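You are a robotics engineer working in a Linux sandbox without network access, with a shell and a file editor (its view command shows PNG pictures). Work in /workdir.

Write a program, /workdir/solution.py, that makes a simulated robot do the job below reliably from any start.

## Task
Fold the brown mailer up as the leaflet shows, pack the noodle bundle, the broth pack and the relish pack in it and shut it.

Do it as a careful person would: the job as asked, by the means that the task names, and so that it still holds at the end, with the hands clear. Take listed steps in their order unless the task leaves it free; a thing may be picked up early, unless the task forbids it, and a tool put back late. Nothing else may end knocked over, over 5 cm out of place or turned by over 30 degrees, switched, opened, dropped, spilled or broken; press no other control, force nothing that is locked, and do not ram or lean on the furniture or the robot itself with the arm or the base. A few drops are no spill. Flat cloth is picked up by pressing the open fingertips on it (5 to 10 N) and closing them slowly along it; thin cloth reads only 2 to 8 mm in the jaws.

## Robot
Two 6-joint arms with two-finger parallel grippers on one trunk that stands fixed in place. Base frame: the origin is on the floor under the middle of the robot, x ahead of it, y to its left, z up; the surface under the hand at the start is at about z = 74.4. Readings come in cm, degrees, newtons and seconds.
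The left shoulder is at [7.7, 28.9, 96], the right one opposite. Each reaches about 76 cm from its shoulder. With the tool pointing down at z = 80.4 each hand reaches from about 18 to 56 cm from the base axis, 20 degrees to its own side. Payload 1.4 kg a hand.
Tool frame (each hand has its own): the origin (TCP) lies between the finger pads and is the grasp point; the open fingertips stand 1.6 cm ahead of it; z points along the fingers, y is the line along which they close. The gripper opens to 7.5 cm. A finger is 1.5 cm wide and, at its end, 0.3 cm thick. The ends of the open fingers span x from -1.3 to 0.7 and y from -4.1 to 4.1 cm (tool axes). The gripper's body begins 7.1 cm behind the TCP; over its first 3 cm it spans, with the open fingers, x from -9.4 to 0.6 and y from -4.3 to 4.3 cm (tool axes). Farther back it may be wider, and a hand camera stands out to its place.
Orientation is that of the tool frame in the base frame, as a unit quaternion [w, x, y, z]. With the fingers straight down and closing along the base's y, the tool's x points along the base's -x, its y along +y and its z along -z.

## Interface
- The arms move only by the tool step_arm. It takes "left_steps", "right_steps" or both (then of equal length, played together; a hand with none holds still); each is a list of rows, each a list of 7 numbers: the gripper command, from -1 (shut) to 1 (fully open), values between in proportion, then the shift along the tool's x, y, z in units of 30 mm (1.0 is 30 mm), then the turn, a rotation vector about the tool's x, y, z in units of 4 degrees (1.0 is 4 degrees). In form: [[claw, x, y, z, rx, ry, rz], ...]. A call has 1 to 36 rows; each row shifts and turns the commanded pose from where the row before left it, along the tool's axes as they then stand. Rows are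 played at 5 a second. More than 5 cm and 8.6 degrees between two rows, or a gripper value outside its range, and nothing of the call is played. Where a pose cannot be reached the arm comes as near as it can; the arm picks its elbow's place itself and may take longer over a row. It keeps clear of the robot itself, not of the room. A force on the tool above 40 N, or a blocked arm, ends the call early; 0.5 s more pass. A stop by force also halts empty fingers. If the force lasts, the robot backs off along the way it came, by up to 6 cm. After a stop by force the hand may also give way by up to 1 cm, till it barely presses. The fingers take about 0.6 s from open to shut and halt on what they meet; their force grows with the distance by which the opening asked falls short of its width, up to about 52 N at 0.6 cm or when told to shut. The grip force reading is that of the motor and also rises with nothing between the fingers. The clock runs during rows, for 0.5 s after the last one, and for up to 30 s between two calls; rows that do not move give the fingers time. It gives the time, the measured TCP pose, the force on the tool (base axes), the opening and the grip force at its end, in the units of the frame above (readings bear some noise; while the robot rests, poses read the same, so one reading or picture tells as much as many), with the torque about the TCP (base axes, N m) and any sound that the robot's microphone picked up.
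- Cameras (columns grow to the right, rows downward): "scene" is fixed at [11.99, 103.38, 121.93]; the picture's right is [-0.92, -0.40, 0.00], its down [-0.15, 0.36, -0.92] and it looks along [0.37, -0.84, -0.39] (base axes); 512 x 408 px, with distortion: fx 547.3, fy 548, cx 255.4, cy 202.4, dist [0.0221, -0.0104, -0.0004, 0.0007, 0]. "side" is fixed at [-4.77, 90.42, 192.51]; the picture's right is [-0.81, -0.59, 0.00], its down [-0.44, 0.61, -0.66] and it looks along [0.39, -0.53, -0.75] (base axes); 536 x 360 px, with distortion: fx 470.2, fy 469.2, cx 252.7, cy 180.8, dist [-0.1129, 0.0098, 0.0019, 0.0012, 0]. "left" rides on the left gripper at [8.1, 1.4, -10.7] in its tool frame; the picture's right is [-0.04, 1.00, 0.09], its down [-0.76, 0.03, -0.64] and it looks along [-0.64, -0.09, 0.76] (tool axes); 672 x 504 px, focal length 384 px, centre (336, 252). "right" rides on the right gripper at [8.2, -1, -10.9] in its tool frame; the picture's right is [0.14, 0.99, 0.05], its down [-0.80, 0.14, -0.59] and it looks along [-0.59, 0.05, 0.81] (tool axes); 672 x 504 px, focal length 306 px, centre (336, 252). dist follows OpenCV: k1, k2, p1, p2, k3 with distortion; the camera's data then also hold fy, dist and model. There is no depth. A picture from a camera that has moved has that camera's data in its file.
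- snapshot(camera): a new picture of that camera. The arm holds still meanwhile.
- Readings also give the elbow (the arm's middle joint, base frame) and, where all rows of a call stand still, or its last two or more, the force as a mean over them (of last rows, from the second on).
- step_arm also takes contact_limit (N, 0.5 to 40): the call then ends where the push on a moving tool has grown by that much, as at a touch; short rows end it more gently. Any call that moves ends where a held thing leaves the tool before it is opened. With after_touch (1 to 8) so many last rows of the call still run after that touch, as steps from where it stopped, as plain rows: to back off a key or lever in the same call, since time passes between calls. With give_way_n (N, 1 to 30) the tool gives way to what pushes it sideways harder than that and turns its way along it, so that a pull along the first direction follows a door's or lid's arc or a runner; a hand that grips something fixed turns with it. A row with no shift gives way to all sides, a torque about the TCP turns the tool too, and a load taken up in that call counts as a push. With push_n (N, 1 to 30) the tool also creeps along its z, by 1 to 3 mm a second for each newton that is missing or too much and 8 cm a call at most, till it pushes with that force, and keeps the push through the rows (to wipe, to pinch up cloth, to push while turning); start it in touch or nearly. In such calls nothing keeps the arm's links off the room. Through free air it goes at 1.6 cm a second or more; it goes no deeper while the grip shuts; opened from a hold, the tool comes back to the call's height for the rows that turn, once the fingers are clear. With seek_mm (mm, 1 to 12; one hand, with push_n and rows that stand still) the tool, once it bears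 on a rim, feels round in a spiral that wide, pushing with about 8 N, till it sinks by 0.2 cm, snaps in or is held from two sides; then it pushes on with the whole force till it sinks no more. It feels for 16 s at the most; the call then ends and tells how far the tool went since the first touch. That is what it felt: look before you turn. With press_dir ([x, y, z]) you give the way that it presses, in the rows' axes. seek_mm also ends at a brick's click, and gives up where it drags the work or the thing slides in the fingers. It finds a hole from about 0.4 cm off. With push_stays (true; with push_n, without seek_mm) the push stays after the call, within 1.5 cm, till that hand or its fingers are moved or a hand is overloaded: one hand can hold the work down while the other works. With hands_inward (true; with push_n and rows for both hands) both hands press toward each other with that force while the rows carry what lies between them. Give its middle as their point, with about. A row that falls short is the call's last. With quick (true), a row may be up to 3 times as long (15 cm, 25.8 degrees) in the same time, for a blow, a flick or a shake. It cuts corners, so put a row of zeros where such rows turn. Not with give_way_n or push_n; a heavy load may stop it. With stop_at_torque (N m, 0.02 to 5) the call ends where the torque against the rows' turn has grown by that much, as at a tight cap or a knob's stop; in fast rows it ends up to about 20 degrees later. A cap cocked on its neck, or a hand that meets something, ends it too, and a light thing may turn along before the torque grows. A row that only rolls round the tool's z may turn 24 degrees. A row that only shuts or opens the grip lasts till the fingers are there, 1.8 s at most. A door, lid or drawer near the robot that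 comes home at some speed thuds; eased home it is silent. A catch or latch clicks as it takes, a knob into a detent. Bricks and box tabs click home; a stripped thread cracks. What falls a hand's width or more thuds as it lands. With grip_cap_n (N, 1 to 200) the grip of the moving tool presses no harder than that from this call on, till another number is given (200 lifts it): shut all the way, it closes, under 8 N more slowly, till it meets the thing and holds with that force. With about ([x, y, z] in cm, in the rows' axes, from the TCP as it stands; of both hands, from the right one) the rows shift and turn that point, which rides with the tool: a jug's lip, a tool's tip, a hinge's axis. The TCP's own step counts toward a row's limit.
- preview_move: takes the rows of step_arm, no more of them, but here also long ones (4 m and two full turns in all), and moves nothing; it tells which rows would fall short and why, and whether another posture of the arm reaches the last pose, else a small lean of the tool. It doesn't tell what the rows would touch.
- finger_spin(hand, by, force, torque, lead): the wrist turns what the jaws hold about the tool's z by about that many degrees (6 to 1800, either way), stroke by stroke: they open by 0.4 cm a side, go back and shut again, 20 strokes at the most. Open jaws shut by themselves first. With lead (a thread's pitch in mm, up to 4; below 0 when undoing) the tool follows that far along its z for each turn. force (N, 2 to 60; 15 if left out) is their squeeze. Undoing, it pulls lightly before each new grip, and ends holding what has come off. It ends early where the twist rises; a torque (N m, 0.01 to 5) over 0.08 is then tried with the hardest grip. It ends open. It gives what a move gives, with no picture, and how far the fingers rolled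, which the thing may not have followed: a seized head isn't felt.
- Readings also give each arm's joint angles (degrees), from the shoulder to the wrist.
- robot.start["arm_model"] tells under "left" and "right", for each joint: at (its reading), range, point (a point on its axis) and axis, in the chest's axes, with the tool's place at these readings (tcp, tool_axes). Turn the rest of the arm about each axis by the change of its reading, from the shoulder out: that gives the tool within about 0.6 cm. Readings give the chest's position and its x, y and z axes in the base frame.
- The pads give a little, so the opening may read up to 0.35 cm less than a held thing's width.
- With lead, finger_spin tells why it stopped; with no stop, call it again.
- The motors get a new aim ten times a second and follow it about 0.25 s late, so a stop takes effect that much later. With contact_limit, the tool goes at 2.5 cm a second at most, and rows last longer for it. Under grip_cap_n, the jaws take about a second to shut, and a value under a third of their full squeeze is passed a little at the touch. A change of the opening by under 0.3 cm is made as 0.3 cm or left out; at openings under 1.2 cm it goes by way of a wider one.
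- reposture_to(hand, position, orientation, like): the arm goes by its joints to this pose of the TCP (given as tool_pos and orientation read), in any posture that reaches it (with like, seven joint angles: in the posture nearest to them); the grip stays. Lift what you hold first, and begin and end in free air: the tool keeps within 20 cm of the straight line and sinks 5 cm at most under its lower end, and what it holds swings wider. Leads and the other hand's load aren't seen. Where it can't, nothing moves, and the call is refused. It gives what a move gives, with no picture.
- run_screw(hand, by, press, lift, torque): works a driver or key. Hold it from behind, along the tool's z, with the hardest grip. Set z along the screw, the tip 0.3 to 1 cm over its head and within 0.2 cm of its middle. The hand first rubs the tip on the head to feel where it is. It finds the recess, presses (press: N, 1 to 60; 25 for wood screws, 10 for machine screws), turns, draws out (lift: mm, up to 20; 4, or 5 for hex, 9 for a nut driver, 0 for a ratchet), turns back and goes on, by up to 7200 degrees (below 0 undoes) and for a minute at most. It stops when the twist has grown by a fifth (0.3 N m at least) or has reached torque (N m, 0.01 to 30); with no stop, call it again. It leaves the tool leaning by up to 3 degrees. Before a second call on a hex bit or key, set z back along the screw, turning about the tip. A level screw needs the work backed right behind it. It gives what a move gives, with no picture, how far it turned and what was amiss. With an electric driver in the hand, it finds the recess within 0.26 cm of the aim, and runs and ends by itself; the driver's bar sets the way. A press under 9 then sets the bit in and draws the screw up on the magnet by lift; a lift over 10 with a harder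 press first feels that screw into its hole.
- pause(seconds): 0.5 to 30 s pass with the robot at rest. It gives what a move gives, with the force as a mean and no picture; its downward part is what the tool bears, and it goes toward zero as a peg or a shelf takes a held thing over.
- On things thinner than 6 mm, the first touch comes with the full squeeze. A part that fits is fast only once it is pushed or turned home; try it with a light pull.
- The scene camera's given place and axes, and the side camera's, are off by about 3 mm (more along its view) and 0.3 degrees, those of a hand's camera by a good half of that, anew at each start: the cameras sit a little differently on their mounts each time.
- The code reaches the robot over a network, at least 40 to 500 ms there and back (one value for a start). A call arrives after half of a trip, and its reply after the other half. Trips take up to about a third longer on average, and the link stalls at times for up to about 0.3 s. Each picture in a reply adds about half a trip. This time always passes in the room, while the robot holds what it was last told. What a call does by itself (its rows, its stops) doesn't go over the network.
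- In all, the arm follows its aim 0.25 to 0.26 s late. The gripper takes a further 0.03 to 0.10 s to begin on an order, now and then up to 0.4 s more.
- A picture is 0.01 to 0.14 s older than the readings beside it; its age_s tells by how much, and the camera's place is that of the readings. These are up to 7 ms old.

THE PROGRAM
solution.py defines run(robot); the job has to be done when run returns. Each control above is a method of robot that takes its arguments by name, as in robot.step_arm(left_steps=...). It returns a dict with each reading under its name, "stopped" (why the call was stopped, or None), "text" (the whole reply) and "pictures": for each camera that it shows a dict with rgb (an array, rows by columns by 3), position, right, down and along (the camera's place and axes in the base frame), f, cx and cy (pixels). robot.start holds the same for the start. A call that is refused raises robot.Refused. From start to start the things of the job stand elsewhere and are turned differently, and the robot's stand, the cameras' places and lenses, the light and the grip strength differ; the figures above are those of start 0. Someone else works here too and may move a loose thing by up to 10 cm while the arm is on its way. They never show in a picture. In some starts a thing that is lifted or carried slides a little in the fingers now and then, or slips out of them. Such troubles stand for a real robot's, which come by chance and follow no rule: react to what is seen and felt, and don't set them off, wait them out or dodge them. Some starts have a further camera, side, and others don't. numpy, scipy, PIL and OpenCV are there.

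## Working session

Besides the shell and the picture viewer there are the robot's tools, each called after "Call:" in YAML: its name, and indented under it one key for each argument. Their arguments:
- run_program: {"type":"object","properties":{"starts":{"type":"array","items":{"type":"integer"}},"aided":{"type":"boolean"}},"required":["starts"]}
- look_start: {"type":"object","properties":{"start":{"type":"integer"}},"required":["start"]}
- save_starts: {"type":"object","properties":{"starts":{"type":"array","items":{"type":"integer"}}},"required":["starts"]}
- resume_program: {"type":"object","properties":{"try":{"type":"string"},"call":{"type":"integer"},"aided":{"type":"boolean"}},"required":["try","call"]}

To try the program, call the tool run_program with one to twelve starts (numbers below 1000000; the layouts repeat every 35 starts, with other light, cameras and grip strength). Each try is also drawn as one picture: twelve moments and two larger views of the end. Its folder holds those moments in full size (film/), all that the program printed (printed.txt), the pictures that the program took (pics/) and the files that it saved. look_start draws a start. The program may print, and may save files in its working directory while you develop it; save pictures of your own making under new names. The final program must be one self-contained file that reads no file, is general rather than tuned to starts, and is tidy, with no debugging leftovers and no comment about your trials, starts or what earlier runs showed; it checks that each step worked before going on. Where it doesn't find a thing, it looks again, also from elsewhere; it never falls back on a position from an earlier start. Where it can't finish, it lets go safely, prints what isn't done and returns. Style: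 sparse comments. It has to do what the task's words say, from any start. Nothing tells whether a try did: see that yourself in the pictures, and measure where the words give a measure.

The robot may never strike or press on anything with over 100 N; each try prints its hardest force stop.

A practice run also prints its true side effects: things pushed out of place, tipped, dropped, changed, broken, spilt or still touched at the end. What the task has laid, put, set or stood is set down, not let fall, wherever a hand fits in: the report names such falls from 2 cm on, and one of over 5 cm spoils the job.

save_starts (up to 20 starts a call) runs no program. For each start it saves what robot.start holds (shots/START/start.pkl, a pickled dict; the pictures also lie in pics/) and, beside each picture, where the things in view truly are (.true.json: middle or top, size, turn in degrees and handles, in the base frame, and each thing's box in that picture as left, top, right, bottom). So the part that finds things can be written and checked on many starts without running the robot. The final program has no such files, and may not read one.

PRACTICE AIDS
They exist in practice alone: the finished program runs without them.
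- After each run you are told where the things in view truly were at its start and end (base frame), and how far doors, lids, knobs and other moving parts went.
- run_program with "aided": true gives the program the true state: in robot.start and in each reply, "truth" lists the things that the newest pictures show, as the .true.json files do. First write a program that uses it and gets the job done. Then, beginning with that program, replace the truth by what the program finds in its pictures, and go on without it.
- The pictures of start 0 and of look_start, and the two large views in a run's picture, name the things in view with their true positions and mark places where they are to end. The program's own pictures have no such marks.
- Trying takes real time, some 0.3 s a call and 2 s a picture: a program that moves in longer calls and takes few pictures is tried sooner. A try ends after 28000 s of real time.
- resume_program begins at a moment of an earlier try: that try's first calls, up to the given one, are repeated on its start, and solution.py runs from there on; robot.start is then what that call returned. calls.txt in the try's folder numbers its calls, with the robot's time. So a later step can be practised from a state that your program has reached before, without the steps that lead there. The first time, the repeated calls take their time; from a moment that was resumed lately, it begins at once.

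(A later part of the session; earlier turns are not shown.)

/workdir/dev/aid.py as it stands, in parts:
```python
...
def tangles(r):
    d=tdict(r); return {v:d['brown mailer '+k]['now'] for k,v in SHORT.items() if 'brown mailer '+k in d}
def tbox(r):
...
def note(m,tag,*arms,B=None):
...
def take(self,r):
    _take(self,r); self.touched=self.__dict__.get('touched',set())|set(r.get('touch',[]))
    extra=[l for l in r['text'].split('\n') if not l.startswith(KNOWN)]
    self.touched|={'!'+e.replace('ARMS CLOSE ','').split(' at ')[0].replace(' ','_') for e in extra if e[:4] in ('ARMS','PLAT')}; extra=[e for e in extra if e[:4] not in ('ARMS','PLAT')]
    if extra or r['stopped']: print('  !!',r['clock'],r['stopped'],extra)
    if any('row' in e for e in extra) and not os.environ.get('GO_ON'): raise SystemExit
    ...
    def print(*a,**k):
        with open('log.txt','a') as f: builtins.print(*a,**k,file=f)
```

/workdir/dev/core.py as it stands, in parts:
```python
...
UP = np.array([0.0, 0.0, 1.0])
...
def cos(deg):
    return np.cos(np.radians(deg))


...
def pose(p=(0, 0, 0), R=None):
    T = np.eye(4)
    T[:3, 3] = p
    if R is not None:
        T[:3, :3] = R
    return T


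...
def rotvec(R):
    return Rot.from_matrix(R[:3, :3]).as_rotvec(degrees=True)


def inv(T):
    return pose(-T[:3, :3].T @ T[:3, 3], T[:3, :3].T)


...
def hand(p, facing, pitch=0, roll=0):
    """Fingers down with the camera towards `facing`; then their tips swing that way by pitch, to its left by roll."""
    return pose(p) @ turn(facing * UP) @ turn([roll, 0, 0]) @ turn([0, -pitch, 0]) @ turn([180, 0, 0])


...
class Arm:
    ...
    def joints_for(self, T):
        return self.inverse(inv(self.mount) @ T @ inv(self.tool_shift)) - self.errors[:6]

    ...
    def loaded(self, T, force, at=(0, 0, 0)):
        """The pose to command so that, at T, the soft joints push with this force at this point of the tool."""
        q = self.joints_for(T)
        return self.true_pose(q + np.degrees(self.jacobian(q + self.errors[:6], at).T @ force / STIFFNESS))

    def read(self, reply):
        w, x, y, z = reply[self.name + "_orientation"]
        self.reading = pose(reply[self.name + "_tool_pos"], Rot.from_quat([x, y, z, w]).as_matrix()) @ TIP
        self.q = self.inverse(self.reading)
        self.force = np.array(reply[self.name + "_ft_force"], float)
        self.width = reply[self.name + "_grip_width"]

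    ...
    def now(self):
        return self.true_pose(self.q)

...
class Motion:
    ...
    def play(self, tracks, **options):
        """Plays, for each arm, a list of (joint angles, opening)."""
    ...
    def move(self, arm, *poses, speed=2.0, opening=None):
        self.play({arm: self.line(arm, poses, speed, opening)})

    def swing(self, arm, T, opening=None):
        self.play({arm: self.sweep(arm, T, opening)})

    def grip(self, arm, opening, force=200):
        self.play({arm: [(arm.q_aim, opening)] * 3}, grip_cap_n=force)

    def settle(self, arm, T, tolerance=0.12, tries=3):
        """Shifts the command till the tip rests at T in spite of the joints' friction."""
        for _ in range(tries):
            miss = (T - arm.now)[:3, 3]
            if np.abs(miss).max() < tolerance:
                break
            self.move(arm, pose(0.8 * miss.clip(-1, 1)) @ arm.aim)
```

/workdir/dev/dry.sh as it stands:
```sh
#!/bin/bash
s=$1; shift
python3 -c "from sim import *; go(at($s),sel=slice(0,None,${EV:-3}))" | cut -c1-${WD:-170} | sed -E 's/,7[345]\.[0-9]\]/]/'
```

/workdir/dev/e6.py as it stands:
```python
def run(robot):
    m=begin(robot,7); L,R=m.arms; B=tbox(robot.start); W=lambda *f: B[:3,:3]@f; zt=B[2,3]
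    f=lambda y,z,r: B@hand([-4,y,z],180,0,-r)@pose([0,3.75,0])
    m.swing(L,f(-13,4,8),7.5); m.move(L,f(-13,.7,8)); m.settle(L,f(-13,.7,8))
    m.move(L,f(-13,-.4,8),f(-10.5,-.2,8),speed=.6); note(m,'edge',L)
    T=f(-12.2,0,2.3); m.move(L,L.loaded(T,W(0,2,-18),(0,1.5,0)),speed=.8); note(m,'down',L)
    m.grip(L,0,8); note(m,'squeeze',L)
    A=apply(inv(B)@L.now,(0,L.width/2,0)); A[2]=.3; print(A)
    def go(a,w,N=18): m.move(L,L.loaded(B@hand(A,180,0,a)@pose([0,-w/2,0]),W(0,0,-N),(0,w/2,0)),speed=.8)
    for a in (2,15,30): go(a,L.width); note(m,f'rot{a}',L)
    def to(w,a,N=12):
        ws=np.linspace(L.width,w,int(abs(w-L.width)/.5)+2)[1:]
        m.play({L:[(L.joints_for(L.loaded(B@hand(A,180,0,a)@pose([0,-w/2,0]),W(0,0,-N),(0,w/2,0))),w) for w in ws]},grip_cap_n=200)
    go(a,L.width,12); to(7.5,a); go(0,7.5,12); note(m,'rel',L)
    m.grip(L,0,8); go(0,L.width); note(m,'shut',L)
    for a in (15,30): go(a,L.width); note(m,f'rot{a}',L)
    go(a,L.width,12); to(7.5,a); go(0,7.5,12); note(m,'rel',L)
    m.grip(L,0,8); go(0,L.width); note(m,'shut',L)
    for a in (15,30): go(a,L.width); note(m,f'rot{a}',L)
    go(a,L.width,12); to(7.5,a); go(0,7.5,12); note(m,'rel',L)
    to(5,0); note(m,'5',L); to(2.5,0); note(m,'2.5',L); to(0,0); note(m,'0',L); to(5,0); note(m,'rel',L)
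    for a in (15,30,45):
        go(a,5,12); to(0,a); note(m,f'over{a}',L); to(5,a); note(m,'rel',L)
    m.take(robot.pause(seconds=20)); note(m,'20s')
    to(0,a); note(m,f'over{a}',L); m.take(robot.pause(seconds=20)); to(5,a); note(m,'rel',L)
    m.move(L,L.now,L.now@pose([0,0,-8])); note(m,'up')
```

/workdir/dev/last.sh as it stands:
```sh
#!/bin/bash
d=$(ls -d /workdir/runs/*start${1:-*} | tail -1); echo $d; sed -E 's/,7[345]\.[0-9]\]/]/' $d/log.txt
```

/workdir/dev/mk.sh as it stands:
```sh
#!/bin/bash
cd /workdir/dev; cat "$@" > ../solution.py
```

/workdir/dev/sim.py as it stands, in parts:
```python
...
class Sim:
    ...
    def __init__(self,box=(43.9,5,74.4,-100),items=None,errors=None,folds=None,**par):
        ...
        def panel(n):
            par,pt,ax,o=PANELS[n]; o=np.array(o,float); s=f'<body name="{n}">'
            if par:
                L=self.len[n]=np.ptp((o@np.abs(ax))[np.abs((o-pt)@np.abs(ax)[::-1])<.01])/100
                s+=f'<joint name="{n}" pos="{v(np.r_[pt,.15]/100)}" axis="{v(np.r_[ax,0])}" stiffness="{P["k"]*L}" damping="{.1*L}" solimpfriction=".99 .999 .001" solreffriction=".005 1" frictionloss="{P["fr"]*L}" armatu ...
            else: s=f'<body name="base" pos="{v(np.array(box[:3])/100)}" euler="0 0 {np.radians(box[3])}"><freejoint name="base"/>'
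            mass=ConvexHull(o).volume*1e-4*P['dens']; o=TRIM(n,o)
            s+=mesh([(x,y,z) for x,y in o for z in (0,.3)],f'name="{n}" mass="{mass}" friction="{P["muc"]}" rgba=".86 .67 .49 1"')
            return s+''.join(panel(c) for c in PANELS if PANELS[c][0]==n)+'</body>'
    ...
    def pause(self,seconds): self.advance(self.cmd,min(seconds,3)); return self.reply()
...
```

```bash
cd /workdir/dev; ./dry.sh 7 | sed -n 7,18p
```

```text
rot30 t15 box[38.1,10.5]-102/0 F32 |l [-3.94 -8.52 1.96] d[ 1.26 2.68 -4.51] F[-0.4 -1.2 17.9] w6.11/0 L:base L:front
rel t19 box[38.2,10.5]-102/3 F2.9 B-3 lid-1.6 |l [ -3.67 -11.28 0.27] d[-0.39 -0.72 -1.77] F[ 2.4 -3.5 18. ] L:base L:front
shut t22 box[38.0,10.5]-102/3 F3 B-3 lid-1.7 |l [-3.75 -8.88 -0.05] d[-0.03 1.27 -2.51] F[ 2.3 -2.8 21. ] L:front
rot15 t23 box[38.0,10.5]-102/3 F3 B-3 lid-1.7 |l [-3.82 -8.75 0.01] d[ 0.82 4.4 -3.32] F[ 1.3 -2.7 16.2] L:front
rot30 t25 box[38.0,10.5]-102/3 F3.0 B-3 lid-1.7 |l [-3.85 -8.55 0.07] d[ 1.28 6.95 -5.22] F[ 0.2 -4.4 14.3] L:front
rel t31 box[38.2,10.5]-102/3 F3.0 B-3 lid-1.7 |l [ -4.01 -11.78 0.34] d[-0.1 -0.2 -1.83] F[ 2.3 -3.9 18.6] L:front
shut t34 box[38.0,10.6]-101/3 F3 B-3 lid-1.7 |l [-3.94 -8.9 -0.04] d[ 0.24 1.32 -2.51] F[ 2. -2.7 20.7] L:front
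rot15 t36 box[38.0,10.6]-101/3 F3 B-3 lid-1.7 |l [-3.97 -8.78 0.03] d[ 1.06 4.46 -3.33] F[ 0.6 -2.3 17.8] L:front
rot30 t37 box[38.0,10.6]-101/3 F3.0 B-3 lid-1.7 |l [-3.98 -8.56 0.07] d[ 1.51 6.99 -5.22] F[-0.2 -4.4 14.1] L:front
rel t44 box[38.2,10.5]-102/3 F3.0 B-3 lid-1.7 |l [ -4.16 -11.86 0.35] d[ 0.01 -0.12 -1.85] F[ 1.5 -4.4 19.2] L:front
5 t46 box[38.2,10.5]-102/3 F3.0 B-3 lid-1.7 |l [ -4.19 -10.51 0.17] d[ 0.17 0.18 -1.75] F[ 0.8 -2.8 15.9] L:front
2.5 t47 box[38.2,10.5]-102/3 F3 B-3 lid-1.7 |l [-4.22 -9.17 0.05] d[ 0.3 0.48 -1.72] F[ 0.5 -2.4 14.6] L:front
```

```bash
cd /workdir/dev; python3 - <<'E'
s=open('e6.py').read()
a=s.index('    for a in (2,15')
s=s[:a]+'''    for a in (2,15,30): go(a,L.width); note(m,f'rot{a}',L)
    def to(w,a,N=8):
        ws=np.linspace(L.width,w,int(abs(w-L.width)/.5)+2)[1:]
        m.play({L:[(L.joints_for(L.loaded(B@hand(A,180,0,a)@pose([0,-w/2,0]),W(0,0,-N),(0,w/2,0))),w) for w in ws]},grip_cap_n=200)
    def again():
        nonlocal B
        go(a,L.width,10); m.grip(L,7.5); m.move(L,pose(UP)@L.now); B=tbox(m.reply); A[1]=-5.2
        T=B@hand(A+.6*UP,180,0,0)@pose([0,-3.75,0]); m.move(L,pose(W(0,-.5,2))@T,T); m.settle(L,T); note(m,'rel',L); go(0,7.5,14)
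    for k in range(2):
        again()
        for w in np.arange(6.8,2,-.7):
            to(w,0,14)
            if w<.8+6.3*cos(tangles(m.reply)['F'])+.7: break
        m.grip(L,0,8); go(0,L.width); note(m,'shut',L)
        for a in (15,30): go(a,L.width); note(m,f'rot{a}',L)
    again(); A[1]=-5.7
    to(2.5,0); note(m,'2.5',L); to(0,0); note(m,'0',L); to(5,0); note(m,'rel',L)
    for a in (15,30,45):
        go(a,5,8); to(0,a); note(m,f'over{a}',L); to(5,a); note(m,'rel',L)
    m.take(robot.pause(seconds=20)); note(m,'20s')
    to(0,a); note(m,f'over{a}',L); m.take(robot.pause(seconds=20)); to(5,a); note(m,'rel',L)
    m.move(L,L.now,L.now@pose([0,0,-7])); note(m,'up')
'''
open('e6.py','w').write(s)
E
./mk.sh core.py aid.py e6.py; ./dry.sh 7 | tail -n +7 | cut -c1-100
```

```text
rot30 t15 box[38.1,10.5]-102/0 F32 |l [-3.94 -8.52 1.96] d[ 1.26 2.68 -4.51] F[-0.4 -1.2 17.9] w6.11
rel t22 box[38.2,10.5]-102/0 F13 |l [-3.89 -8.97 0.9 ] d[-0.33 -0.08 -0.18] F[0. 0. 0.] L:base L:fro
shut t26 box[38.2,10.5]-102/0 F15 |l [-4.05 -8.99 0.34] d[-0. -3.17 -2.25] F[-0.2 -1. 18.9] w6.05/0 
rot15 t27 box[38.2,10.5]-102/0 F30 |l [-4.05 -8.86 1.18] d[ 0.87 0.14 -2.91] F[-0.4 -1.2 18.1] w5.92
rot30 t29 box[38.2,10.5]-102/0 F45 |l [-4.04 -8.5 1.96] d[ 1.36 3.13 -4.73] F[-0.4 -1.4 17.7] w5.84/
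rel t35 box[38.8,10.2]-102/0 F33 |l [-3.88 -8.98 0.91] d[-0.33 -0.07 -0.19] F[0. 0. 0.] L:base L:fro
shut t41 box[38.8,10.2]-102/0 F37 |l [-4.02 -8.47 0.32] d[ 0. -3.14 -2.37] F[-0.1 -0.8 18.4] w5.18/0
rot15 t42 box[38.8,10.2]-102/0 F54 |l [-4.02 -8.25 1.02] d[ 0.85 0.09 -3.04] F[-0.3 -1. 17.8] w4.93/
rot30 t44 box[38.8,10.2]-102/0 F72 |l [-4. -7.83 1.63] d[ 1.32 3.04 -4.84] F[-0.8 -1.1 17.6] w4.67/0
rel t50 box[38.7,10.2]-102/0 F83 |l [-3.91 -8.88 0.9 ] d[-0.33 -0.08 -0.19] F[0. 0. 0.] L:base L:fro
2.5 t54 box[38.5,10.2]-102/0 F83 |l [-4.05 -7.01 0.28] d[ 0.04 -0.96 -1.13] F[-0.2 -0.4 7.7] L:base 
0 t56 box[38.5,10.2]-102/0 F91 |l [-4.02 -5.9 0.28] d[ 0.08 -0.55 -1.17] F[ 0.1 -1. 7.9] w0.30/0 L:b
rel t58 box[38.5,10.2]-102/0 F83 |l [-4.06 -8.2 0.32] d[-0.02 -1.29 -1.11] F[ 0.5 -0.8 9.3] L:base L
over15 t62 box[38.5,10.2]-102/0 F105 |l [-4.01 -5.81 0.38] d[ 0.41 0.8 -1.58] F[-0. -1.2 8. ] w0.29/
rel t65 box[38.5,10.2]-102/0 F87 |l [-4.03 -8.02 1.03] d[ 0.34 0.07 -1.41] F[ 0.4 -0.4 8.8] L:base L
over30 t68 box[38.8,10.0]-102/0 F119 LFe0.3 RFe0.4 LBe0.3 |l [-3.9 -5.44 0.9 ] d[ 0.36 1.25 -2.98] F
rel t71 box[38.9,10.0]-102/0 F101 |l [-3.87 -6.8 1.57] d[ 0.32 -0.07 -2.15] F[0.5 1.2 9.7] L:base L:
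over45 t75 box[38.8,9.9]-103/0 F133 LFe-1.8 RFe-1.8 |l [-3.91 -5.27 0.78] d[ 0.31 1.62 -4.12] F[ 0.4
rel t77 box[38.8,9.9]-103/0 F115 LFe-0.7 RFe-0.7 |l [-3.94 -6.79 2.17] d[ 0.34 1.1 -3.47] F[ 0.8 1.6
20s t80 box[38.8,9.9]-103/0 F115 L:base
over45 t83 box[38.8,9.9]-103/0 F133 LFe-2.0 RFe-2.0 |l [-4. -5.25 0.77] d[ 0.4 1.6 -4.11] F[ 0.2 0.9
rel t88 box[38.9,9.9]-103/0 F115 LFe-0.9 RFe-0.9 |l [-4. -6.98 2.19] d[ 0.42 1.2 -3.49] F[0.6 1.4 9.
  File "/workdir/solution.py", line 322, in run
    m.move(L,L.now,L.now@pose([0,0,-7])); note(m,'up')
    ~~~~~~^^^^^^^^^^^^^^^^^^^^^^^^^^^^^^
  File "/workdir/solution.py", line 221, in move
    self.play({arm: self.line(arm, poses, speed, opening)})
                    ~~~~~~~~~^^^^^^^^^^^^^^^^^^^^^^^^^^^^
  File "/workdir/solution.py", line 206, in line
    raise Failed(f"the {arm.name} hand cannot reach {T[:3, 3].round(1)} {arm.joints_for(T).round()}"
<run_path>.Failed: the left hand cannot reach [34.2 15.1 78.3] [ 29.  64.  64.  91.  76. -80.]
```

```bash
cd /workdir/dev; sed -i '$d' e6.py; ./mk.sh core.py aid.py e6.py
```

```text
(no output)
```

Call:
run_program:
  starts: [7]
  aided: true

```text
start 7: the program ran to its end; ended at 111 s after 49 calls; force stops 0; side effects: kit box front is still touched; picture: runs/018_start7/film.png
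truly, at the start (base frame, cm): brown mailer middle [38.1, 10.5, 75.0], turned -102.0 degrees; noodle bundle middle [30.3, -18.6, 75.7], turned -50.0 degrees; brown mailer inside top [38.5, 10.4, 75.1], turned -102.0 degrees; broth pack middle [52.0, 48.5, 75.6], turned 17.0 degrees; relish pack middle [38.9, -39.1, 75.6], turned -151.0 degrees; brown mailer right inner wall middle [33.7, -9.5, 75.0], turned to 0.0 degrees (shut 90.0, open 0.0); brown mailer right wall top middle [34.5, -6.1, 75.0], turned to 0.0 degrees (shut 90.0, open 0.0); brown mailer right outer wall middle [35.2, -2.7, 75.0], turned to -0.0 degrees (shut 90.0, open 0.0); brown mailer right front ear middle [26.7, 0.0, 75.0], turned to -0.0 degrees (shut 90.0, open 0.0); brown mailer right back ear middle [44.1, -3.8, 75.0], turned to 0.0 degrees (shut 90.0, open 0.0); brown mailer front wall middle [29.3, 12.4, 75.0], turned to 0.0 degrees (shut 90.0, open 0.0); brown mailer left front ear middle [32.1, 24.7, 75.0], turned to -0.0 degrees (shut 90.0, open 0.0); brown mailer left outer wall middle [41.0, 23.6, 75.0], turned to -0.0 degrees (shut 90.0, open 0.0); brown mailer right lid wing middle [53.2, -4.7, 75.0], turned to 0.0 degrees (shut 90.0, open 0.0); brown mailer left wall top middle [41.7, 27.0, 75.0], turned to 0.0 degrees (shut 90.0, open 0.0); brown mailer back wall middle [47.0, 8.5, 75.0], turned to -0.0 degrees (shut 90.0, open 0.0)
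truly, at the end (base frame, cm): brown mailer middle [48.4, 6.8, 75.0], turned -106.0 degrees; noodle bundle middle [30.3, -18.6, 75.7], turned -50.0 degrees; brown mailer inside top [48.8, 6.7, 75.1], turned -106.0 degrees; broth pack middle [52.0, 48.5, 75.6], turned 17.0 degrees; relish pack middle [38.9, -39.1, 75.6], turned -151.0 degrees; brown mailer front wall middle [39.7, 9.3, 75.0], turned to 0.0 degrees (shut 90.0, open 0.0); brown mailer left front ear middle [43.3, 21.4, 75.0], turned to 0.2 degrees (shut 90.0, open 0.0); brown mailer left outer wall middle [52.1, 19.8, 75.0], turned to 0.0 degrees (shut 90.0, open 0.0); brown mailer left wall top middle [53.1, 23.2, 75.0], turned to -0.0 degrees (shut 90.0, open 0.0); brown mailer back wall middle [57.1, 4.3, 75.0], turned to -0.0 degrees (shut 90.0, open 0.0); brown mailer right front ear middle [36.3, -2.8, 75.0], turned to 0.1 degrees (shut 90.0, open 0.0); brown mailer right outer wall middle [44.7, -6.1, 75.0], turned to 0.1 degrees (shut 90.0, open 0.0); brown mailer left back ear middle [60.5, 16.5, 75.0], turned to 0.0 degrees (shut 90.0, open 0.0); brown mailer left inner wall middle [54.1, 26.4, 75.0], turned to 0.0 degrees (shut 90.0, open 0.0); brown mailer right wall top middle [43.7, -9.5, 75.0], turned to 0.0 degrees (shut 90.0, open 0.0); brown mailer right back ear middle [53.5, -7.8, 75.0], turned to 0.0 degrees (shut 90.0, open 0.0)
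truly, parts that move: brown mailer right inner wall turns from 90 (shut) to 0 (open) degrees: 0 at the start, 0 to 0 on the way, 0 at the end; brown mailer right wall top turns from 90 (shut) to 0 (open) degrees: 0 at the start, 0 to 0 on the way, 0 at the end; brown mailer right outer wall turns from 90 (shut) to 0 (open) degrees: -0 at the start, -0 to 0.1 on the way, 0.1 at the end; brown mailer right front ear turns from 90 (shut) to 0 (open) degrees: -0 at the start, -0 to 0.1 on the way, 0.1 at the end; brown mailer right back ear turns from 90 (shut) to 0 (open) degrees: 0 at the start, 0 to 0 on the way, 0 at the end; brown mailer front wall turns from 90 (shut) to 0 (open) degrees: 0 at the start, 0 to 3.9 on the way, 0 at the end; brown mailer left front ear turns from 90 (shut) to 0 (open) degrees: -0 at the start, -0 to 0.2 on the way, 0.2 at the end; brown mailer left outer wall turns from 90 (shut) to 0 (open) degrees: -0 at the start, -0 to -0 on the way, 0 at the end
```

```bash
cd /workdir/dev; ./last.sh
```

```text
/workdir/runs/018_start7
edge t10 box[39.4,10.3]-104/0 |l [-3.75 -8.44 0.32] d[ 0.03 0.24 -0. ] F[-0.8 -1.1 0.2]
down t12 box[39.4,10.3]-104/0 |l [-3.35 -9. -0.3 ] d[ 0.16 -2.52 -1.55] F[-0.3 2.2 10.1]
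squeeze t19 box[39.3,10.3]-104/0 |l [-3.37 -9.53 -0.39] d[ 0.18 -1.9 -1.46] F[ 0.5 -1.5 12.5] w5.49/10
[-3.64 -5.48  0.3 ]
rot2 t20 box[39.3,10.3]-104/0 F4 |l [-3.43 -9.7 -0.19] d[ 0.24 -3.13 -1.65] F[ 1.3 0.4 11.5] w5.49/9
rot15 t22 box[39.2,10.3]-103/0 |l [-3.38 -8.88 0.26] d[ 0.79 -0.88 -2.08] F[-0.5 1.1 13.2] w4.00/0
rot30 t25 box[38.9,10.3]-103/0 |l [-3.26 -6.99 -0.18] d[ 1.01 1.71 -3.22] F[-0.2 0.8 11.1]
rel t33 box[39.1,10.2]-103/0 |l [-3.62 -9.03 0.89] d[-0.12 -0.08 -0.1 ] F[0.4 1.3 0.6]
shut t44 box[38.3,10.3]-103/0 |l [-3.67 -7.75 -0.3 ] d[ 0.12 0.81 -2.13] F[ 2.4 -4.6 15.3]
rot15 t46 box[38.3,10.3]-103/0 |l [-3.74 -7.7 -0.24] d[ 0.95 4.05 -2.94] F[-0.1 -5.1 15.6]
rot30 t48 box[38.6,10.2]-103/0 |l [-3.75 -7.7 -0.14] d[ 1.35 6.47 -4.87] F[ 1. -4.2 12.8]
rel t57 box[40.3,9.9]-104/0 |l [-3.59 -8.94 0.86] d[-0.15 -0.14 -0.19] F[-0.2 0.4 0.5]
shut t68 box[39.6,10.0]-103/0 |l [-3.65 -7.77 -0.32] d[ 0.13 0.6 -2.31] F[ 2.2 -2.5 17.5]
rot15 t70 box[39.6,10.0]-103/0 |l [-3.67 -7.71 -0.24] d[ 0.87 3.85 -3.14] F[ 0.7 -4.7 13.4]
rot30 t72 box[39.6,10.0]-103/0 |l [-3.7 -7.63 -0.17] d[ 1.3 6.52 -5.05] F[ 0.3 -6.5 12.6]
rel t81 box[41.6,9.6]-104/0 |l [-3.7 -8.88 0.87] d[-0.03 -0.2 -0.12] F[-0.2 -2. 0.9]
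2.5 t86 box[41.2,9.7]-104/0 |l [-3.55 -8.08 -0.11] d[-0.02 0.06 -0.94] F[0.3 0.1 6.6]
0 t88 box[41.0,9.8]-104/0 |l [-3.49 -6.81 -0.18] d[ 0.03 0.53 -0.92] F[ 1.5 -2.2 7.5]
rel t91 box[41.7,9.8]-104/0 |l [-3.3 -8.84 -0.1 ] d[-0.02 -1.2 -0.9 ] F[1.6 1.3 7. ]
over15 t96 box[41.5,9.8]-104/0 |l [-3.29 -6.81 -0.1 ] d[ 0.28 1.5 -1.32] F[-0.7 -2. 5.5]
rel t99 box[41.9,9.8]-104/0 |l [-3.11 -9.14 0.64] d[ 0.18 0.49 -1.21] F[0.5 0.2 7.9]
over30 t104 box[42.1,9.8]-104/0 |l [-2.99 -7.05 -0.03] d[ 0.3 2.34 -2.27] F[-0.4 -4.1 5.1]
rel t106 box[42.4,9.8]-105/0 |l [-2.85 -9.28 1.38] d[ 0.23 1.7 -2.17] F[ 1.1 -0.3 7.4]
  !! 110.7 None ['left hand out of reach, approached as far as the arm can: row 8 (row 8: joint 4 at its end (1 is at the shoulder); short by 0.4 cm and 0.0 degrees)']
```

```bash
cd /workdir/dev; python3 - <<'E'
s=open('e6.py').read()
a=s.index('    m.swing(L,f(-13,4'); b=s.index('    A=apply')
s=s[:a]+'''    r=2.3
    m.swing(L,f(-12.45,4,r),7.5)
    for k in range(4):
        B=tbox(m.reply); m.move(L,f(-12.45,.6,r),opening=7.5); m.settle(L,f(-12.45,.6,r),.08,4); print(rotvec(inv(f(0,0,r))@L.now))
        T=f(-12.45,0,r); m.move(L,T,L.loaded(T,W(0,3,-20),(0,2.4,0)),speed=.8); note(m,'down',L); print(rotvec(inv(T)@L.now))
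        m.grip(L,0,8); note(m,'squeeze',L)
        if L.width>6.5: break
        r+=1 if L.width>4 else -1; m.move(L,L.now,pose(UP)@L.now); m.grip(L,7.5)
'''+s[b:]
s=s.replace("    def to(w","    if tangles(m.reply)['F']<15: return\n    def to(w")
open('e6.py','w').write(s)
s=open('sim.py').read()
s=s.replace('friction="{P["muc"]}"','priority="3" friction="{P["muc"]}"').replace('muc=.4','muc=.6')
open('sim.py','w').write(s)
E
./mk.sh core.py aid.py e6.py; ./dry.sh 7 | head -16 | cut -c1-130
```

```text
[-0.18 -0.31 -0.45]
down t8 box[38.1,10.5]-102/0 |l [-3.99 -8.71 0.14] d[ 0.56 -1.7 -2.16] F[-0. -0.4 19.6] L:base L:table
[ 0.24 -0.27 -0.29]
squeeze t10 box[38.1,10.5]-102/0 |l [-4. -8.71 0.12] d[ 0.56 -1.7 -2.14] F[ 0.4 -4.1 19. ] w6.94/0 L:base L:front L:table
[-4.   -5.25  0.3 ]
rot2 t11 box[38.1,10.5]-102/0 F4 |l [-4. -8.76 0.37] d[-0.01 -3.61 -2.1 ] F[ 0. -0.6 18.2] w6.82/0 L:base L:front
rot15 t12 box[38.1,10.5]-102/0 F18 |l [-3.99 -8.71 1.18] d[ 0.74 -0.6 -2.73] F[-0.4 0.3 16.8] w6.55/0 L:base L:front
rot30 t14 box[38.1,10.5]-102/0 F31 |l [-3.99 -8.68 1.94] d[ 1.26 2.89 -4.47] F[-0.4 -1.3 17.3] w5.88/0 L:base L:front
rel t20 box[38.1,10.5]-102/0 F12 |l [-3.93 -8.96 0.9 ] d[-0.33 -0.08 -0.19] F[0. 0. 0.] L:base L:front
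shut t24 box[38.1,10.5]-102/0 F14 |l [-4.1 -9.01 0.33] d[ 0. -3.14 -2.23] F[-0.2 -1. 19. ] w6.07/0 L:base L:front
rot15 t26 box[38.1,10.5]-102/0 F29 |l [-4.09 -8.89 1.18] d[ 0.87 0.16 -2.9 ] F[-0.4 -1.2 18.1] w5.94/0 L:base L:front
rot30 t27 box[38.1,10.5]-102/0 F44 |l [-4.08 -8.53 1.96] d[ 1.37 3.16 -4.71] F[-0.5 -1.4 17.7] w5.86/0 L:base L:front
rel t34 box[38.6,10.3]-102/0 F35 |l [-3.91 -8.98 0.91] d[-0.33 -0.08 -0.19] F[0. 0. 0.] L:base L:front
shut t39 box[38.6,10.3]-102/0 F45 |l [-4.05 -8.18 0.31] d[ 0.02 -3.15 -2.35] F[-0.3 -0.2 17.6] w4.63/0 L:base L:front
rot15 t41 box[38.6,10.3]-102/0 F101 LFe0.9 RFe0.9 LBe0.3 Lo0.3 Ro0.4 |l [-3.92 -5.87 0.35] d[ 0.74 -1.87 -2.44] F[-0.9 1.5 17.7] w
rot30 t43 box[38.6,10.2]-102/0 F120 LFe0.4 RFe0.5 |l [-3.96 -5.68 0.47] d[ 1.25 3.81 -5.26] F[ 0.7 -1.6 17.9] w0.30/0 L:base L:fro
```

Call:
run_program:
  starts: [7]
  aided: true

```text
start 7: the program ran to its end; ended at 23 s after 9 calls; force stops 0; side effects: kit box is still touched; picture: runs/019_start7/film.png
truly, at the start (base frame, cm): brown mailer middle [38.1, 10.5, 75.0], turned -102.0 degrees; noodle bundle middle [30.3, -18.6, 75.7], turned -50.0 degrees; brown mailer inside top [38.5, 10.4, 75.1], turned -102.0 degrees; broth pack middle [52.0, 48.5, 75.6], turned 17.0 degrees; relish pack middle [38.9, -39.1, 75.6], turned -151.0 degrees; brown mailer right inner wall middle [33.7, -9.5, 75.0], turned to 0.0 degrees (shut 90.0, open 0.0); brown mailer right wall top middle [34.5, -6.1, 75.0], turned to 0.0 degrees (shut 90.0, open 0.0); brown mailer right outer wall middle [35.2, -2.7, 75.0], turned to -0.0 degrees (shut 90.0, open 0.0); brown mailer right front ear middle [26.7, 0.0, 75.0], turned to -0.0 degrees (shut 90.0, open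 0.0); brown mailer right back ear middle [44.1, -3.8, 75.0], turned to 0.0 degrees (shut 90.0, open 0.0); brown mailer front wall middle [29.3, 12.4, 75.0], turned to 0.0 degrees (shut 90.0, open 0.0); brown mailer left front ear middle [32.1, 24.7, 75.0], turned to -0.0 degrees (shut 90.0, open 0.0); brown mailer left outer wall middle [41.0, 23.6, 75.0], turned to -0.0 degrees (shut 90.0, open 0.0); brown mailer right lid wing middle [53.2, -4.7, 75.0], turned to 0.0 degrees (shut 90.0, open 0.0); brown mailer left wall top middle [41.7, 27.0, 75.0], turned to 0.0 degrees (shut 90.0, open 0.0); brown mailer back wall middle [47.0, 8.5, 75.0], turned to -0.0 degrees (shut 90.0, open 0.0)
truly, at the end (base frame, cm): brown mailer middle [37.4, 10.4, 75.0], turned -102.0 degrees; noodle bundle middle [30.3, -18.6, 75.7], turned -50.0 degrees; brown mailer inside top [37.8, 10.3, 75.1], turned -102.0 degrees; broth pack middle [52.0, 48.5, 75.6], turned 17.0 degrees; relish pack middle [38.9, -39.1, 75.6], turned -151.0 degrees; brown mailer front wall middle [28.6, 12.3, 75.0], turned to 0.1 degrees (shut 90.0, open 0.0); brown mailer left front ear middle [31.3, 24.6, 75.0], turned to 0.0 degrees (shut 90.0, open 0.0); brown mailer left outer wall middle [40.2, 23.6, 75.0], turned to 0.0 degrees (shut 90.0, open 0.0); brown mailer left wall top middle [40.9, 27.0, 75.0], turned to -0.0 degrees (shut 90.0, open 0.0); brown mailer back wall middle [46.3, 8.6, 75.0], turned to -0.0 degrees (shut 90.0, open 0.0); brown mailer left back ear middle [48.7, 20.9, 75.0], turned to 0.0 degrees (shut 90.0, open 0.0); brown mailer left inner wall middle [41.6, 30.4, 75.0], turned to -0.0 degrees (shut 90.0, open 0.0); brown mailer right front ear middle [26.1, -0.1, 75.0], turned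 to 0.0 degrees (shut 90.0, open 0.0); brown mailer right outer wall middle [34.7, -2.8, 75.0], turned to 0.0 degrees (shut 90.0, open 0.0); brown mailer right back ear middle [43.6, -3.8, 75.0], turned to 0.0 degrees (shut 90.0, open 0.0); brown mailer right wall top middle [33.9, -6.2, 75.0], turned to 0.0 degrees (shut 90.0, open 0.0)
truly, parts that move: brown mailer right inner wall turns from 90 (shut) to 0 (open) degrees: 0 at the start, 0 to 0 on the way, 0 at the end; brown mailer right wall top turns from 90 (shut) to 0 (open) degrees: 0 at the start, 0 to 0 on the way, 0 at the end; brown mailer right outer wall turns from 90 (shut) to 0 (open) degrees: -0 at the start, -0 to -0 on the way, 0 at the end; brown mailer right front ear turns from 90 (shut) to 0 (open) degrees: -0 at the start, -0 to -0 on the way, 0 at the end; brown mailer right back ear turns from 90 (shut) to 0 (open) degrees: 0 at the start, 0 to 0 on the way, 0 at the end; brown mailer front wall turns from 90 (shut) to 0 (open) degrees: 0 at the start, 0 to 3.9 on the way, 0.1 at the end; brown mailer left front ear turns from 90 (shut) to 0 (open) degrees: -0 at the start, -0 to -0 on the way, 0 at the end; brown mailer left outer wall turns from 90 (shut) to 0 (open) degrees: -0 at the start, -0 to -0 on the way, 0 at the end
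```

```bash
cd /workdir/dev; ./last.sh
```

```text
/workdir/runs/019_start7
[-0.08 -0.23 -0.59]
down t10 box[38.1,10.5]-102/0 |l [-3.8 -8.97 -0.42] d[ 0.38 -1.45 -1.59] F[ 1.2 -4. 16.9]
[ 0.59 -1.04 -0.23]
squeeze t16 box[38.1,10.4]-102/0 |l [-3.87 -8.83 -0.42] d[ 0.35 -1.61 -1.6 ] F[-0.1 -1.3 14.9] w7.00/7
[-3.78 -5.32  0.3 ]
rot2 t18 box[38.1,10.4]-102/0 F4 |l [-3.91 -9.08 -0.2 ] d[ 0.02 -3.43 -1.53] F[-0.4 -0.3 10.1] w6.98/6
rot15 t20 box[37.8,10.4]-102/0 |l [-3.91 -7.78 0.32] d[ 0.69 -1.43 -1.84] F[-1. 0.6 11.6] w4.66/0
rot30 t23 box[37.5,10.4]-102/0 |l [-3.85 -5.88 -0.02] d[ 1.15 1.78 -3.17] F[ 1. 0.8 11.3] w0.38/0
```

```bash
cd /workdir/dev; python3 - <<'E'
s=open('e6.py').read()
s=s.replace("T=f(-12.45,0,r); m.move(L,T,L.loaded(T,W(0,3,-20),(0,2.4,0)),speed=.8)","T=f(-12.45,-.6,r); m.move(L,f(-12.45,-.2,r)); note(m,'touch',L); m.move(L,L.loaded(T,W(0,3,-28),(0,2.4,0)),speed=.8)").replace("m.grip(L,0,8); note(m,'sq","m.grip(L,0,13); note(m,'sq")
s=s.replace("def go(a,w,N=18): m.move(L,L.loaded(B@hand(A,180,0,a)@pose([0,-w/2,0]),W(0,0,-N),(0,w/2,0)),speed=.8)","def go(a,w,N=26): m.move(L,L.loaded(B@hand(A-N/45*UP,180,0,a)@pose([0,-w/2,0]),W(0,4*(N>20),-N),(0,w/2,0)),speed=.8)")
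s=s.replace("for a in (2,15,30)","for a in (2,8,15,30)")
open('e6.py','w').write(s)
E
./mk.sh core.py aid.py e6.py; ./dry.sh 7 | head -16 | cut -c1-130 | grep -E '!|rot30|Fail'
```

```text
rot30 t16 box[38.2,10.5]-102/0 F31 |l [-3.97 -8.69 1.97] d[ 2.32 7.4 -7.19] F[-0.2 -4.7 28.4] w5.87/0 L:base L:front
rot30 t32 box[38.3,10.4]-102/0 F45 |l [-4.17 -8.53 1.94] d[ 2.42 7.5 -7.32] F[-0.3 -4.8 28.2] w5.85/0 L:base L:front
```

Call:
run_program:
  starts: [7]
  aided: true

```text
start 7: the program ran to its end; ended at 165 s after 55 calls; force stops 0; side effects: kit box is still touched; kit box front is still touched; picture: runs/020_start7/film.png
truly, at the start (base frame, cm): brown mailer middle [38.1, 10.5, 75.0], turned -102.0 degrees; noodle bundle middle [30.3, -18.6, 75.7], turned -50.0 degrees; brown mailer inside top [38.5, 10.4, 75.1], turned -102.0 degrees; broth pack middle [52.0, 48.5, 75.6], turned 17.0 degrees; relish pack middle [38.9, -39.1, 75.6], turned -151.0 degrees; brown mailer right inner wall middle [33.7, -9.5, 75.0], turned to 0.0 degrees (shut 90.0, open 0.0); brown mailer right wall top middle [34.5, -6.1, 75.0], turned to 0.0 degrees (shut 90.0, open 0.0); brown mailer right outer wall middle [35.2, -2.7, 75.0], turned to -0.0 degrees (shut 90.0, open 0.0); brown mailer right front ear middle [26.7, 0.0, 75.0], turned to -0.0 degrees (shut 90.0, open 0.0); brown mailer right back ear middle [44.1, -3.8, 75.0], turned to 0.0 degrees (shut 90.0, open 0.0); brown mailer front wall middle [29.3, 12.4, 75.0], turned to 0.0 degrees (shut 90.0, open 0.0); brown mailer left front ear middle [32.1, 24.7, 75.0], turned to -0.0 degrees (shut 90.0, open 0.0); brown mailer left outer wall middle [41.0, 23.6, 75.0], turned to -0.0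 degrees (shut 90.0, open 0.0); brown mailer right lid wing middle [53.2, -4.7, 75.0], turned to 0.0 degrees (shut 90.0, open 0.0); brown mailer left wall top middle [41.7, 27.0, 75.0], turned to 0.0 degrees (shut 90.0, open 0.0); brown mailer back wall middle [47.0, 8.5, 75.0], turned to -0.0 degrees (shut 90.0, open 0.0)
truly, at the end (base frame, cm): brown mailer middle [39.1, 9.5, 75.0], turned -102.0 degrees; noodle bundle middle [30.3, -18.6, 75.7], turned -50.0 degrees; brown mailer inside top [39.5, 9.4, 75.1], turned -102.0 degrees; broth pack middle [52.0, 48.5, 75.6], turned 17.0 degrees; relish pack middle [38.9, -39.1, 75.6], turned -151.0 degrees; brown mailer front wall middle [32.8, 10.8, 78.1], turned to 80.3 degrees (shut 90.0, open 0.0); brown mailer left front ear middle [35.5, 23.2, 78.0], turned to 0.0 degrees (shut 90.0, open 0.0); brown mailer left outer wall middle [42.0, 22.7, 75.0], turned to 0.0 degrees (shut 90.0, open 0.0); brown mailer left wall top middle [42.7, 26.1, 75.0], turned to -0.0 degrees (shut 90.0, open 0.0); brown mailer back wall middle [48.0, 7.6, 75.0], turned to 0.0 degrees (shut 90.0, open 0.0); brown mailer right front ear middle [30.2, -1.5, 78.0], turned to 0.0 degrees (shut 90.0, open 0.0); brown mailer left back ear middle [50.5, 19.9, 75.0], turned to 0.1 degrees (shut 90.0, open 0.0); brown mailer left inner wall middle [43.4, 29.4, 75.0], turned to 0.0 degrees (shut 90.0, open 0.0); brown mailer right outer wall middle [36.2, -3.7, 75.0], turned to 0.1 degrees (shut 90.0, open 0.0); brown mailer right wall top middle [35.5, -7.1, 75.0], turned to -0.0 degrees (shut 90.0, open 0.0); brown mailer right back ear middle [45.1, -4.7, 75.0], turned to 0.0 degrees (shut 90.0, open 0.0)
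truly, parts that move: brown mailer right inner wall turns from 90 (shut) to 0 (open) degrees: 0 at the start, 0 to 0 on the way, 0 at the end; brown mailer right wall top turns from 90 (shut) to 0 (open) degrees: 0 at the start, 0 to 0 on the way, -0 at the end; brown mailer right outer wall turns from 90 (shut) to 0 (open) degrees: -0 at the start, -0 to 0.2 on the way, 0.1 at the end; brown mailer right front ear turns from 90 (shut) to 0 (open) degrees: -0 at the start, -0 to -0 on the way, 0 at the end; brown mailer right back ear turns from 90 (shut) to 0 (open) degrees: 0 at the start, 0 to 0 on the way, 0 at the end; brown mailer front wall turns from 90 (shut) to 0 (open) degrees: 0 at the start, 0 to 129.8 on the way, 80.3 at the end; brown mailer left front ear turns from 90 (shut) to 0 (open) degrees: -0 at the start, -0 to -0 on the way, 0 at the end; brown mailer left outer wall turns from 90 (shut) to 0 (open) degrees: -0 at the start, -0 to 0.2 on the way, 0 at the end
```

```bash
cd /workdir/dev; ./last.sh
```

```text
/workdir/runs/020_start7
[-0.31 -0.15 -0.16]
touch t9 box[38.1,10.5]-102/0 |l [-4.07 -8.67 0.09] d[ 0.07 -0.03 -0.14] F[-0.2 -1.4 0.6]
down t12 box[38.1,10.5]-102/0 |l [-3.86 -9.01 -0.61] d[ 0.38 -3.2 -2.83] F[-0.2 -5.2 27.2]
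[ 0.68 -0.97 -0.22]
squeeze t18 box[38.1,10.5]-102/0 |l [-3.82 -8.87 -0.59] d[ 0.33 -3.34 -2.86] F[-0.4 -3.4 26.9] w7.06/8
[-3.82 -5.34  0.3 ]
rot2 t19 box[38.1,10.5]-102/0 F4 |l [-3.94 -8.79 -0.34] d[ 1.04 -1.8 -2.72] F[ 1.1 -5.2 25.3] w7.04/16
rot8 t21 box[38.1,10.5]-102/0 F10 |l [-4. -8.73 0.01] d[ 1.54 0.11 -3.07] F[ 0.8 -6.2 23.3] w7.00/14
rot15 t22 box[38.1,10.5]-102/0 F19 |l [-4.02 -8.57 0.47] d[ 1.98 2.29 -3.82] F[-0.7 -7.3 23.8] w6.95/11
rot30 t25 box[38.1,10.5]-102/0 F35 |l [-4.05 -8.23 1.28] d[ 2.54 6.49 -6.29] F[-0.4 -4.5 27. ] w6.55/8
rel t34 box[38.2,10.3]-102/0 F14 |l [-3.78 -8.89 0.95] d[-0.16 -0.15 -0.21] F[0.6 0.1 0.2]
shut t46 box[38.0,10.4]-102/0 F14 |l [-3.75 -9.21 -0.35] d[ 0.78 -0.75 -2.89] F[ 0.6 -6.4 28.5] w5.96/6
rot15 t48 box[38.0,10.4]-102/0 F29 |l [-3.87 -8.92 0.46] d[ 1.9 3.81 -4.09] F[ 0.5 -8. 27.1] w5.96/6
rot30 t50 box[38.0,10.4]-102/0 F44 |l [-3.92 -8.49 1.24] d[ 2.48 7.75 -6.65] F[-0.5 -6.7 26.7] w5.89/8
rel t60 box[38.0,10.3]-102/0 F21 |l [-3.78 -8.91 0.94] d[-0.15 -0.11 -0.16] F[ 0.1 -0.3 1.3]
shut t71 box[37.8,10.4]-102/0 F20 |l [-3.77 -9.09 -0.3 ] d[ 0.76 -0.65 -2.92] F[ 0.1 -6.5 29.5] w5.76/6
rot15 t74 box[37.8,10.4]-102/0 F35 |l [-3.86 -8.82 0.48] d[ 1.89 3.9 -4.12] F[ 0.4 -5.2 27.2] w5.74/5
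rot30 t76 box[37.8,10.4]-102/0 F50 |l [-3.94 -8.36 1.18] d[ 2.53 7.81 -6.63] F[-1.4 -7.5 26.1] w5.76/7
rel t85 box[37.9,10.3]-102/0 F25 |l [-3.8 -8.96 0.89] d[-0.08 -0.11 -0.15] F[0.4 0.6 1. ]
2.5 t90 box[37.8,10.3]-102/0 F52 |l [-4.11 -8.68 1.41] d[ 0.28 0.56 -2.2 ] F[ 1.6 -8.2 20. ] w2.68/17
0 t92 box[38.0,10.2]-102/0 F89 |l [-3.91 -6.07 0.13] d[ 0.11 -0.76 -0.97] F[-1.1 -1.7 5.6] w0.25/22
rel t95 box[38.6,10.1]-102/0 F44 |l [-3.62 -8.52 -0.22] d[-0.28 -1.95 -0.52] F[1. 1.9 4.5]
over15 t100 box[37.9,10.0]-102/0 F103 |l [-3.81 -6. -0.07] d[ 0.14 0.66 -1.07] F[-0.2 -2.4 4.4] w0.27/13
rel t103 box[38.3,10.0]-102/0 F55 |l [-3.68 -8.31 0.55] d[ 0.01 -0.36 -0.87] F[-0.6 0.9 5.7]
over30 t107 box[38.0,9.9]-102/0 F118 |l [-3.79 -5.93 0.08] d[ 0.27 1.61 -2.1 ] F[-0.2 -3.8 5.8] w0.27/12
rel t110 box[38.2,9.9]-102/0 F68 |l [-3.7 -8.07 1.27] d[ 0.17 0.98 -1.8 ] F[1.4 0.9 7.5]
over45 t115 box[38.7,9.7]-102/0 F130 |l [-3.67 -5.82 0.17] d[ 0.06 1.4 -3.46] F[ -2.6 -10.6 17.2] w0.25/12
rel t118 box[39.0,9.6]-101/0 F81 |l [-3.63 -7.62 1.84] d[-0.07 0.86 -3.09] F[2. 3.4 9.3]
20s t138 box[39.0,9.6]-101/0 F81
over45 t141 box[38.9,9.5]-102/0 F129 |l [-3.79 -5.98 0.18] d[ 0.09 1.27 -3.47] F[ -4.6 -14. 21. ] w0.29/8
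rel t165 box[39.1,9.5]-102/0 F80 |l [-3.62 -7.66 1.77] d[-0.06 0.73 -3.02] F[ 2.3 2.7 10.2]
```

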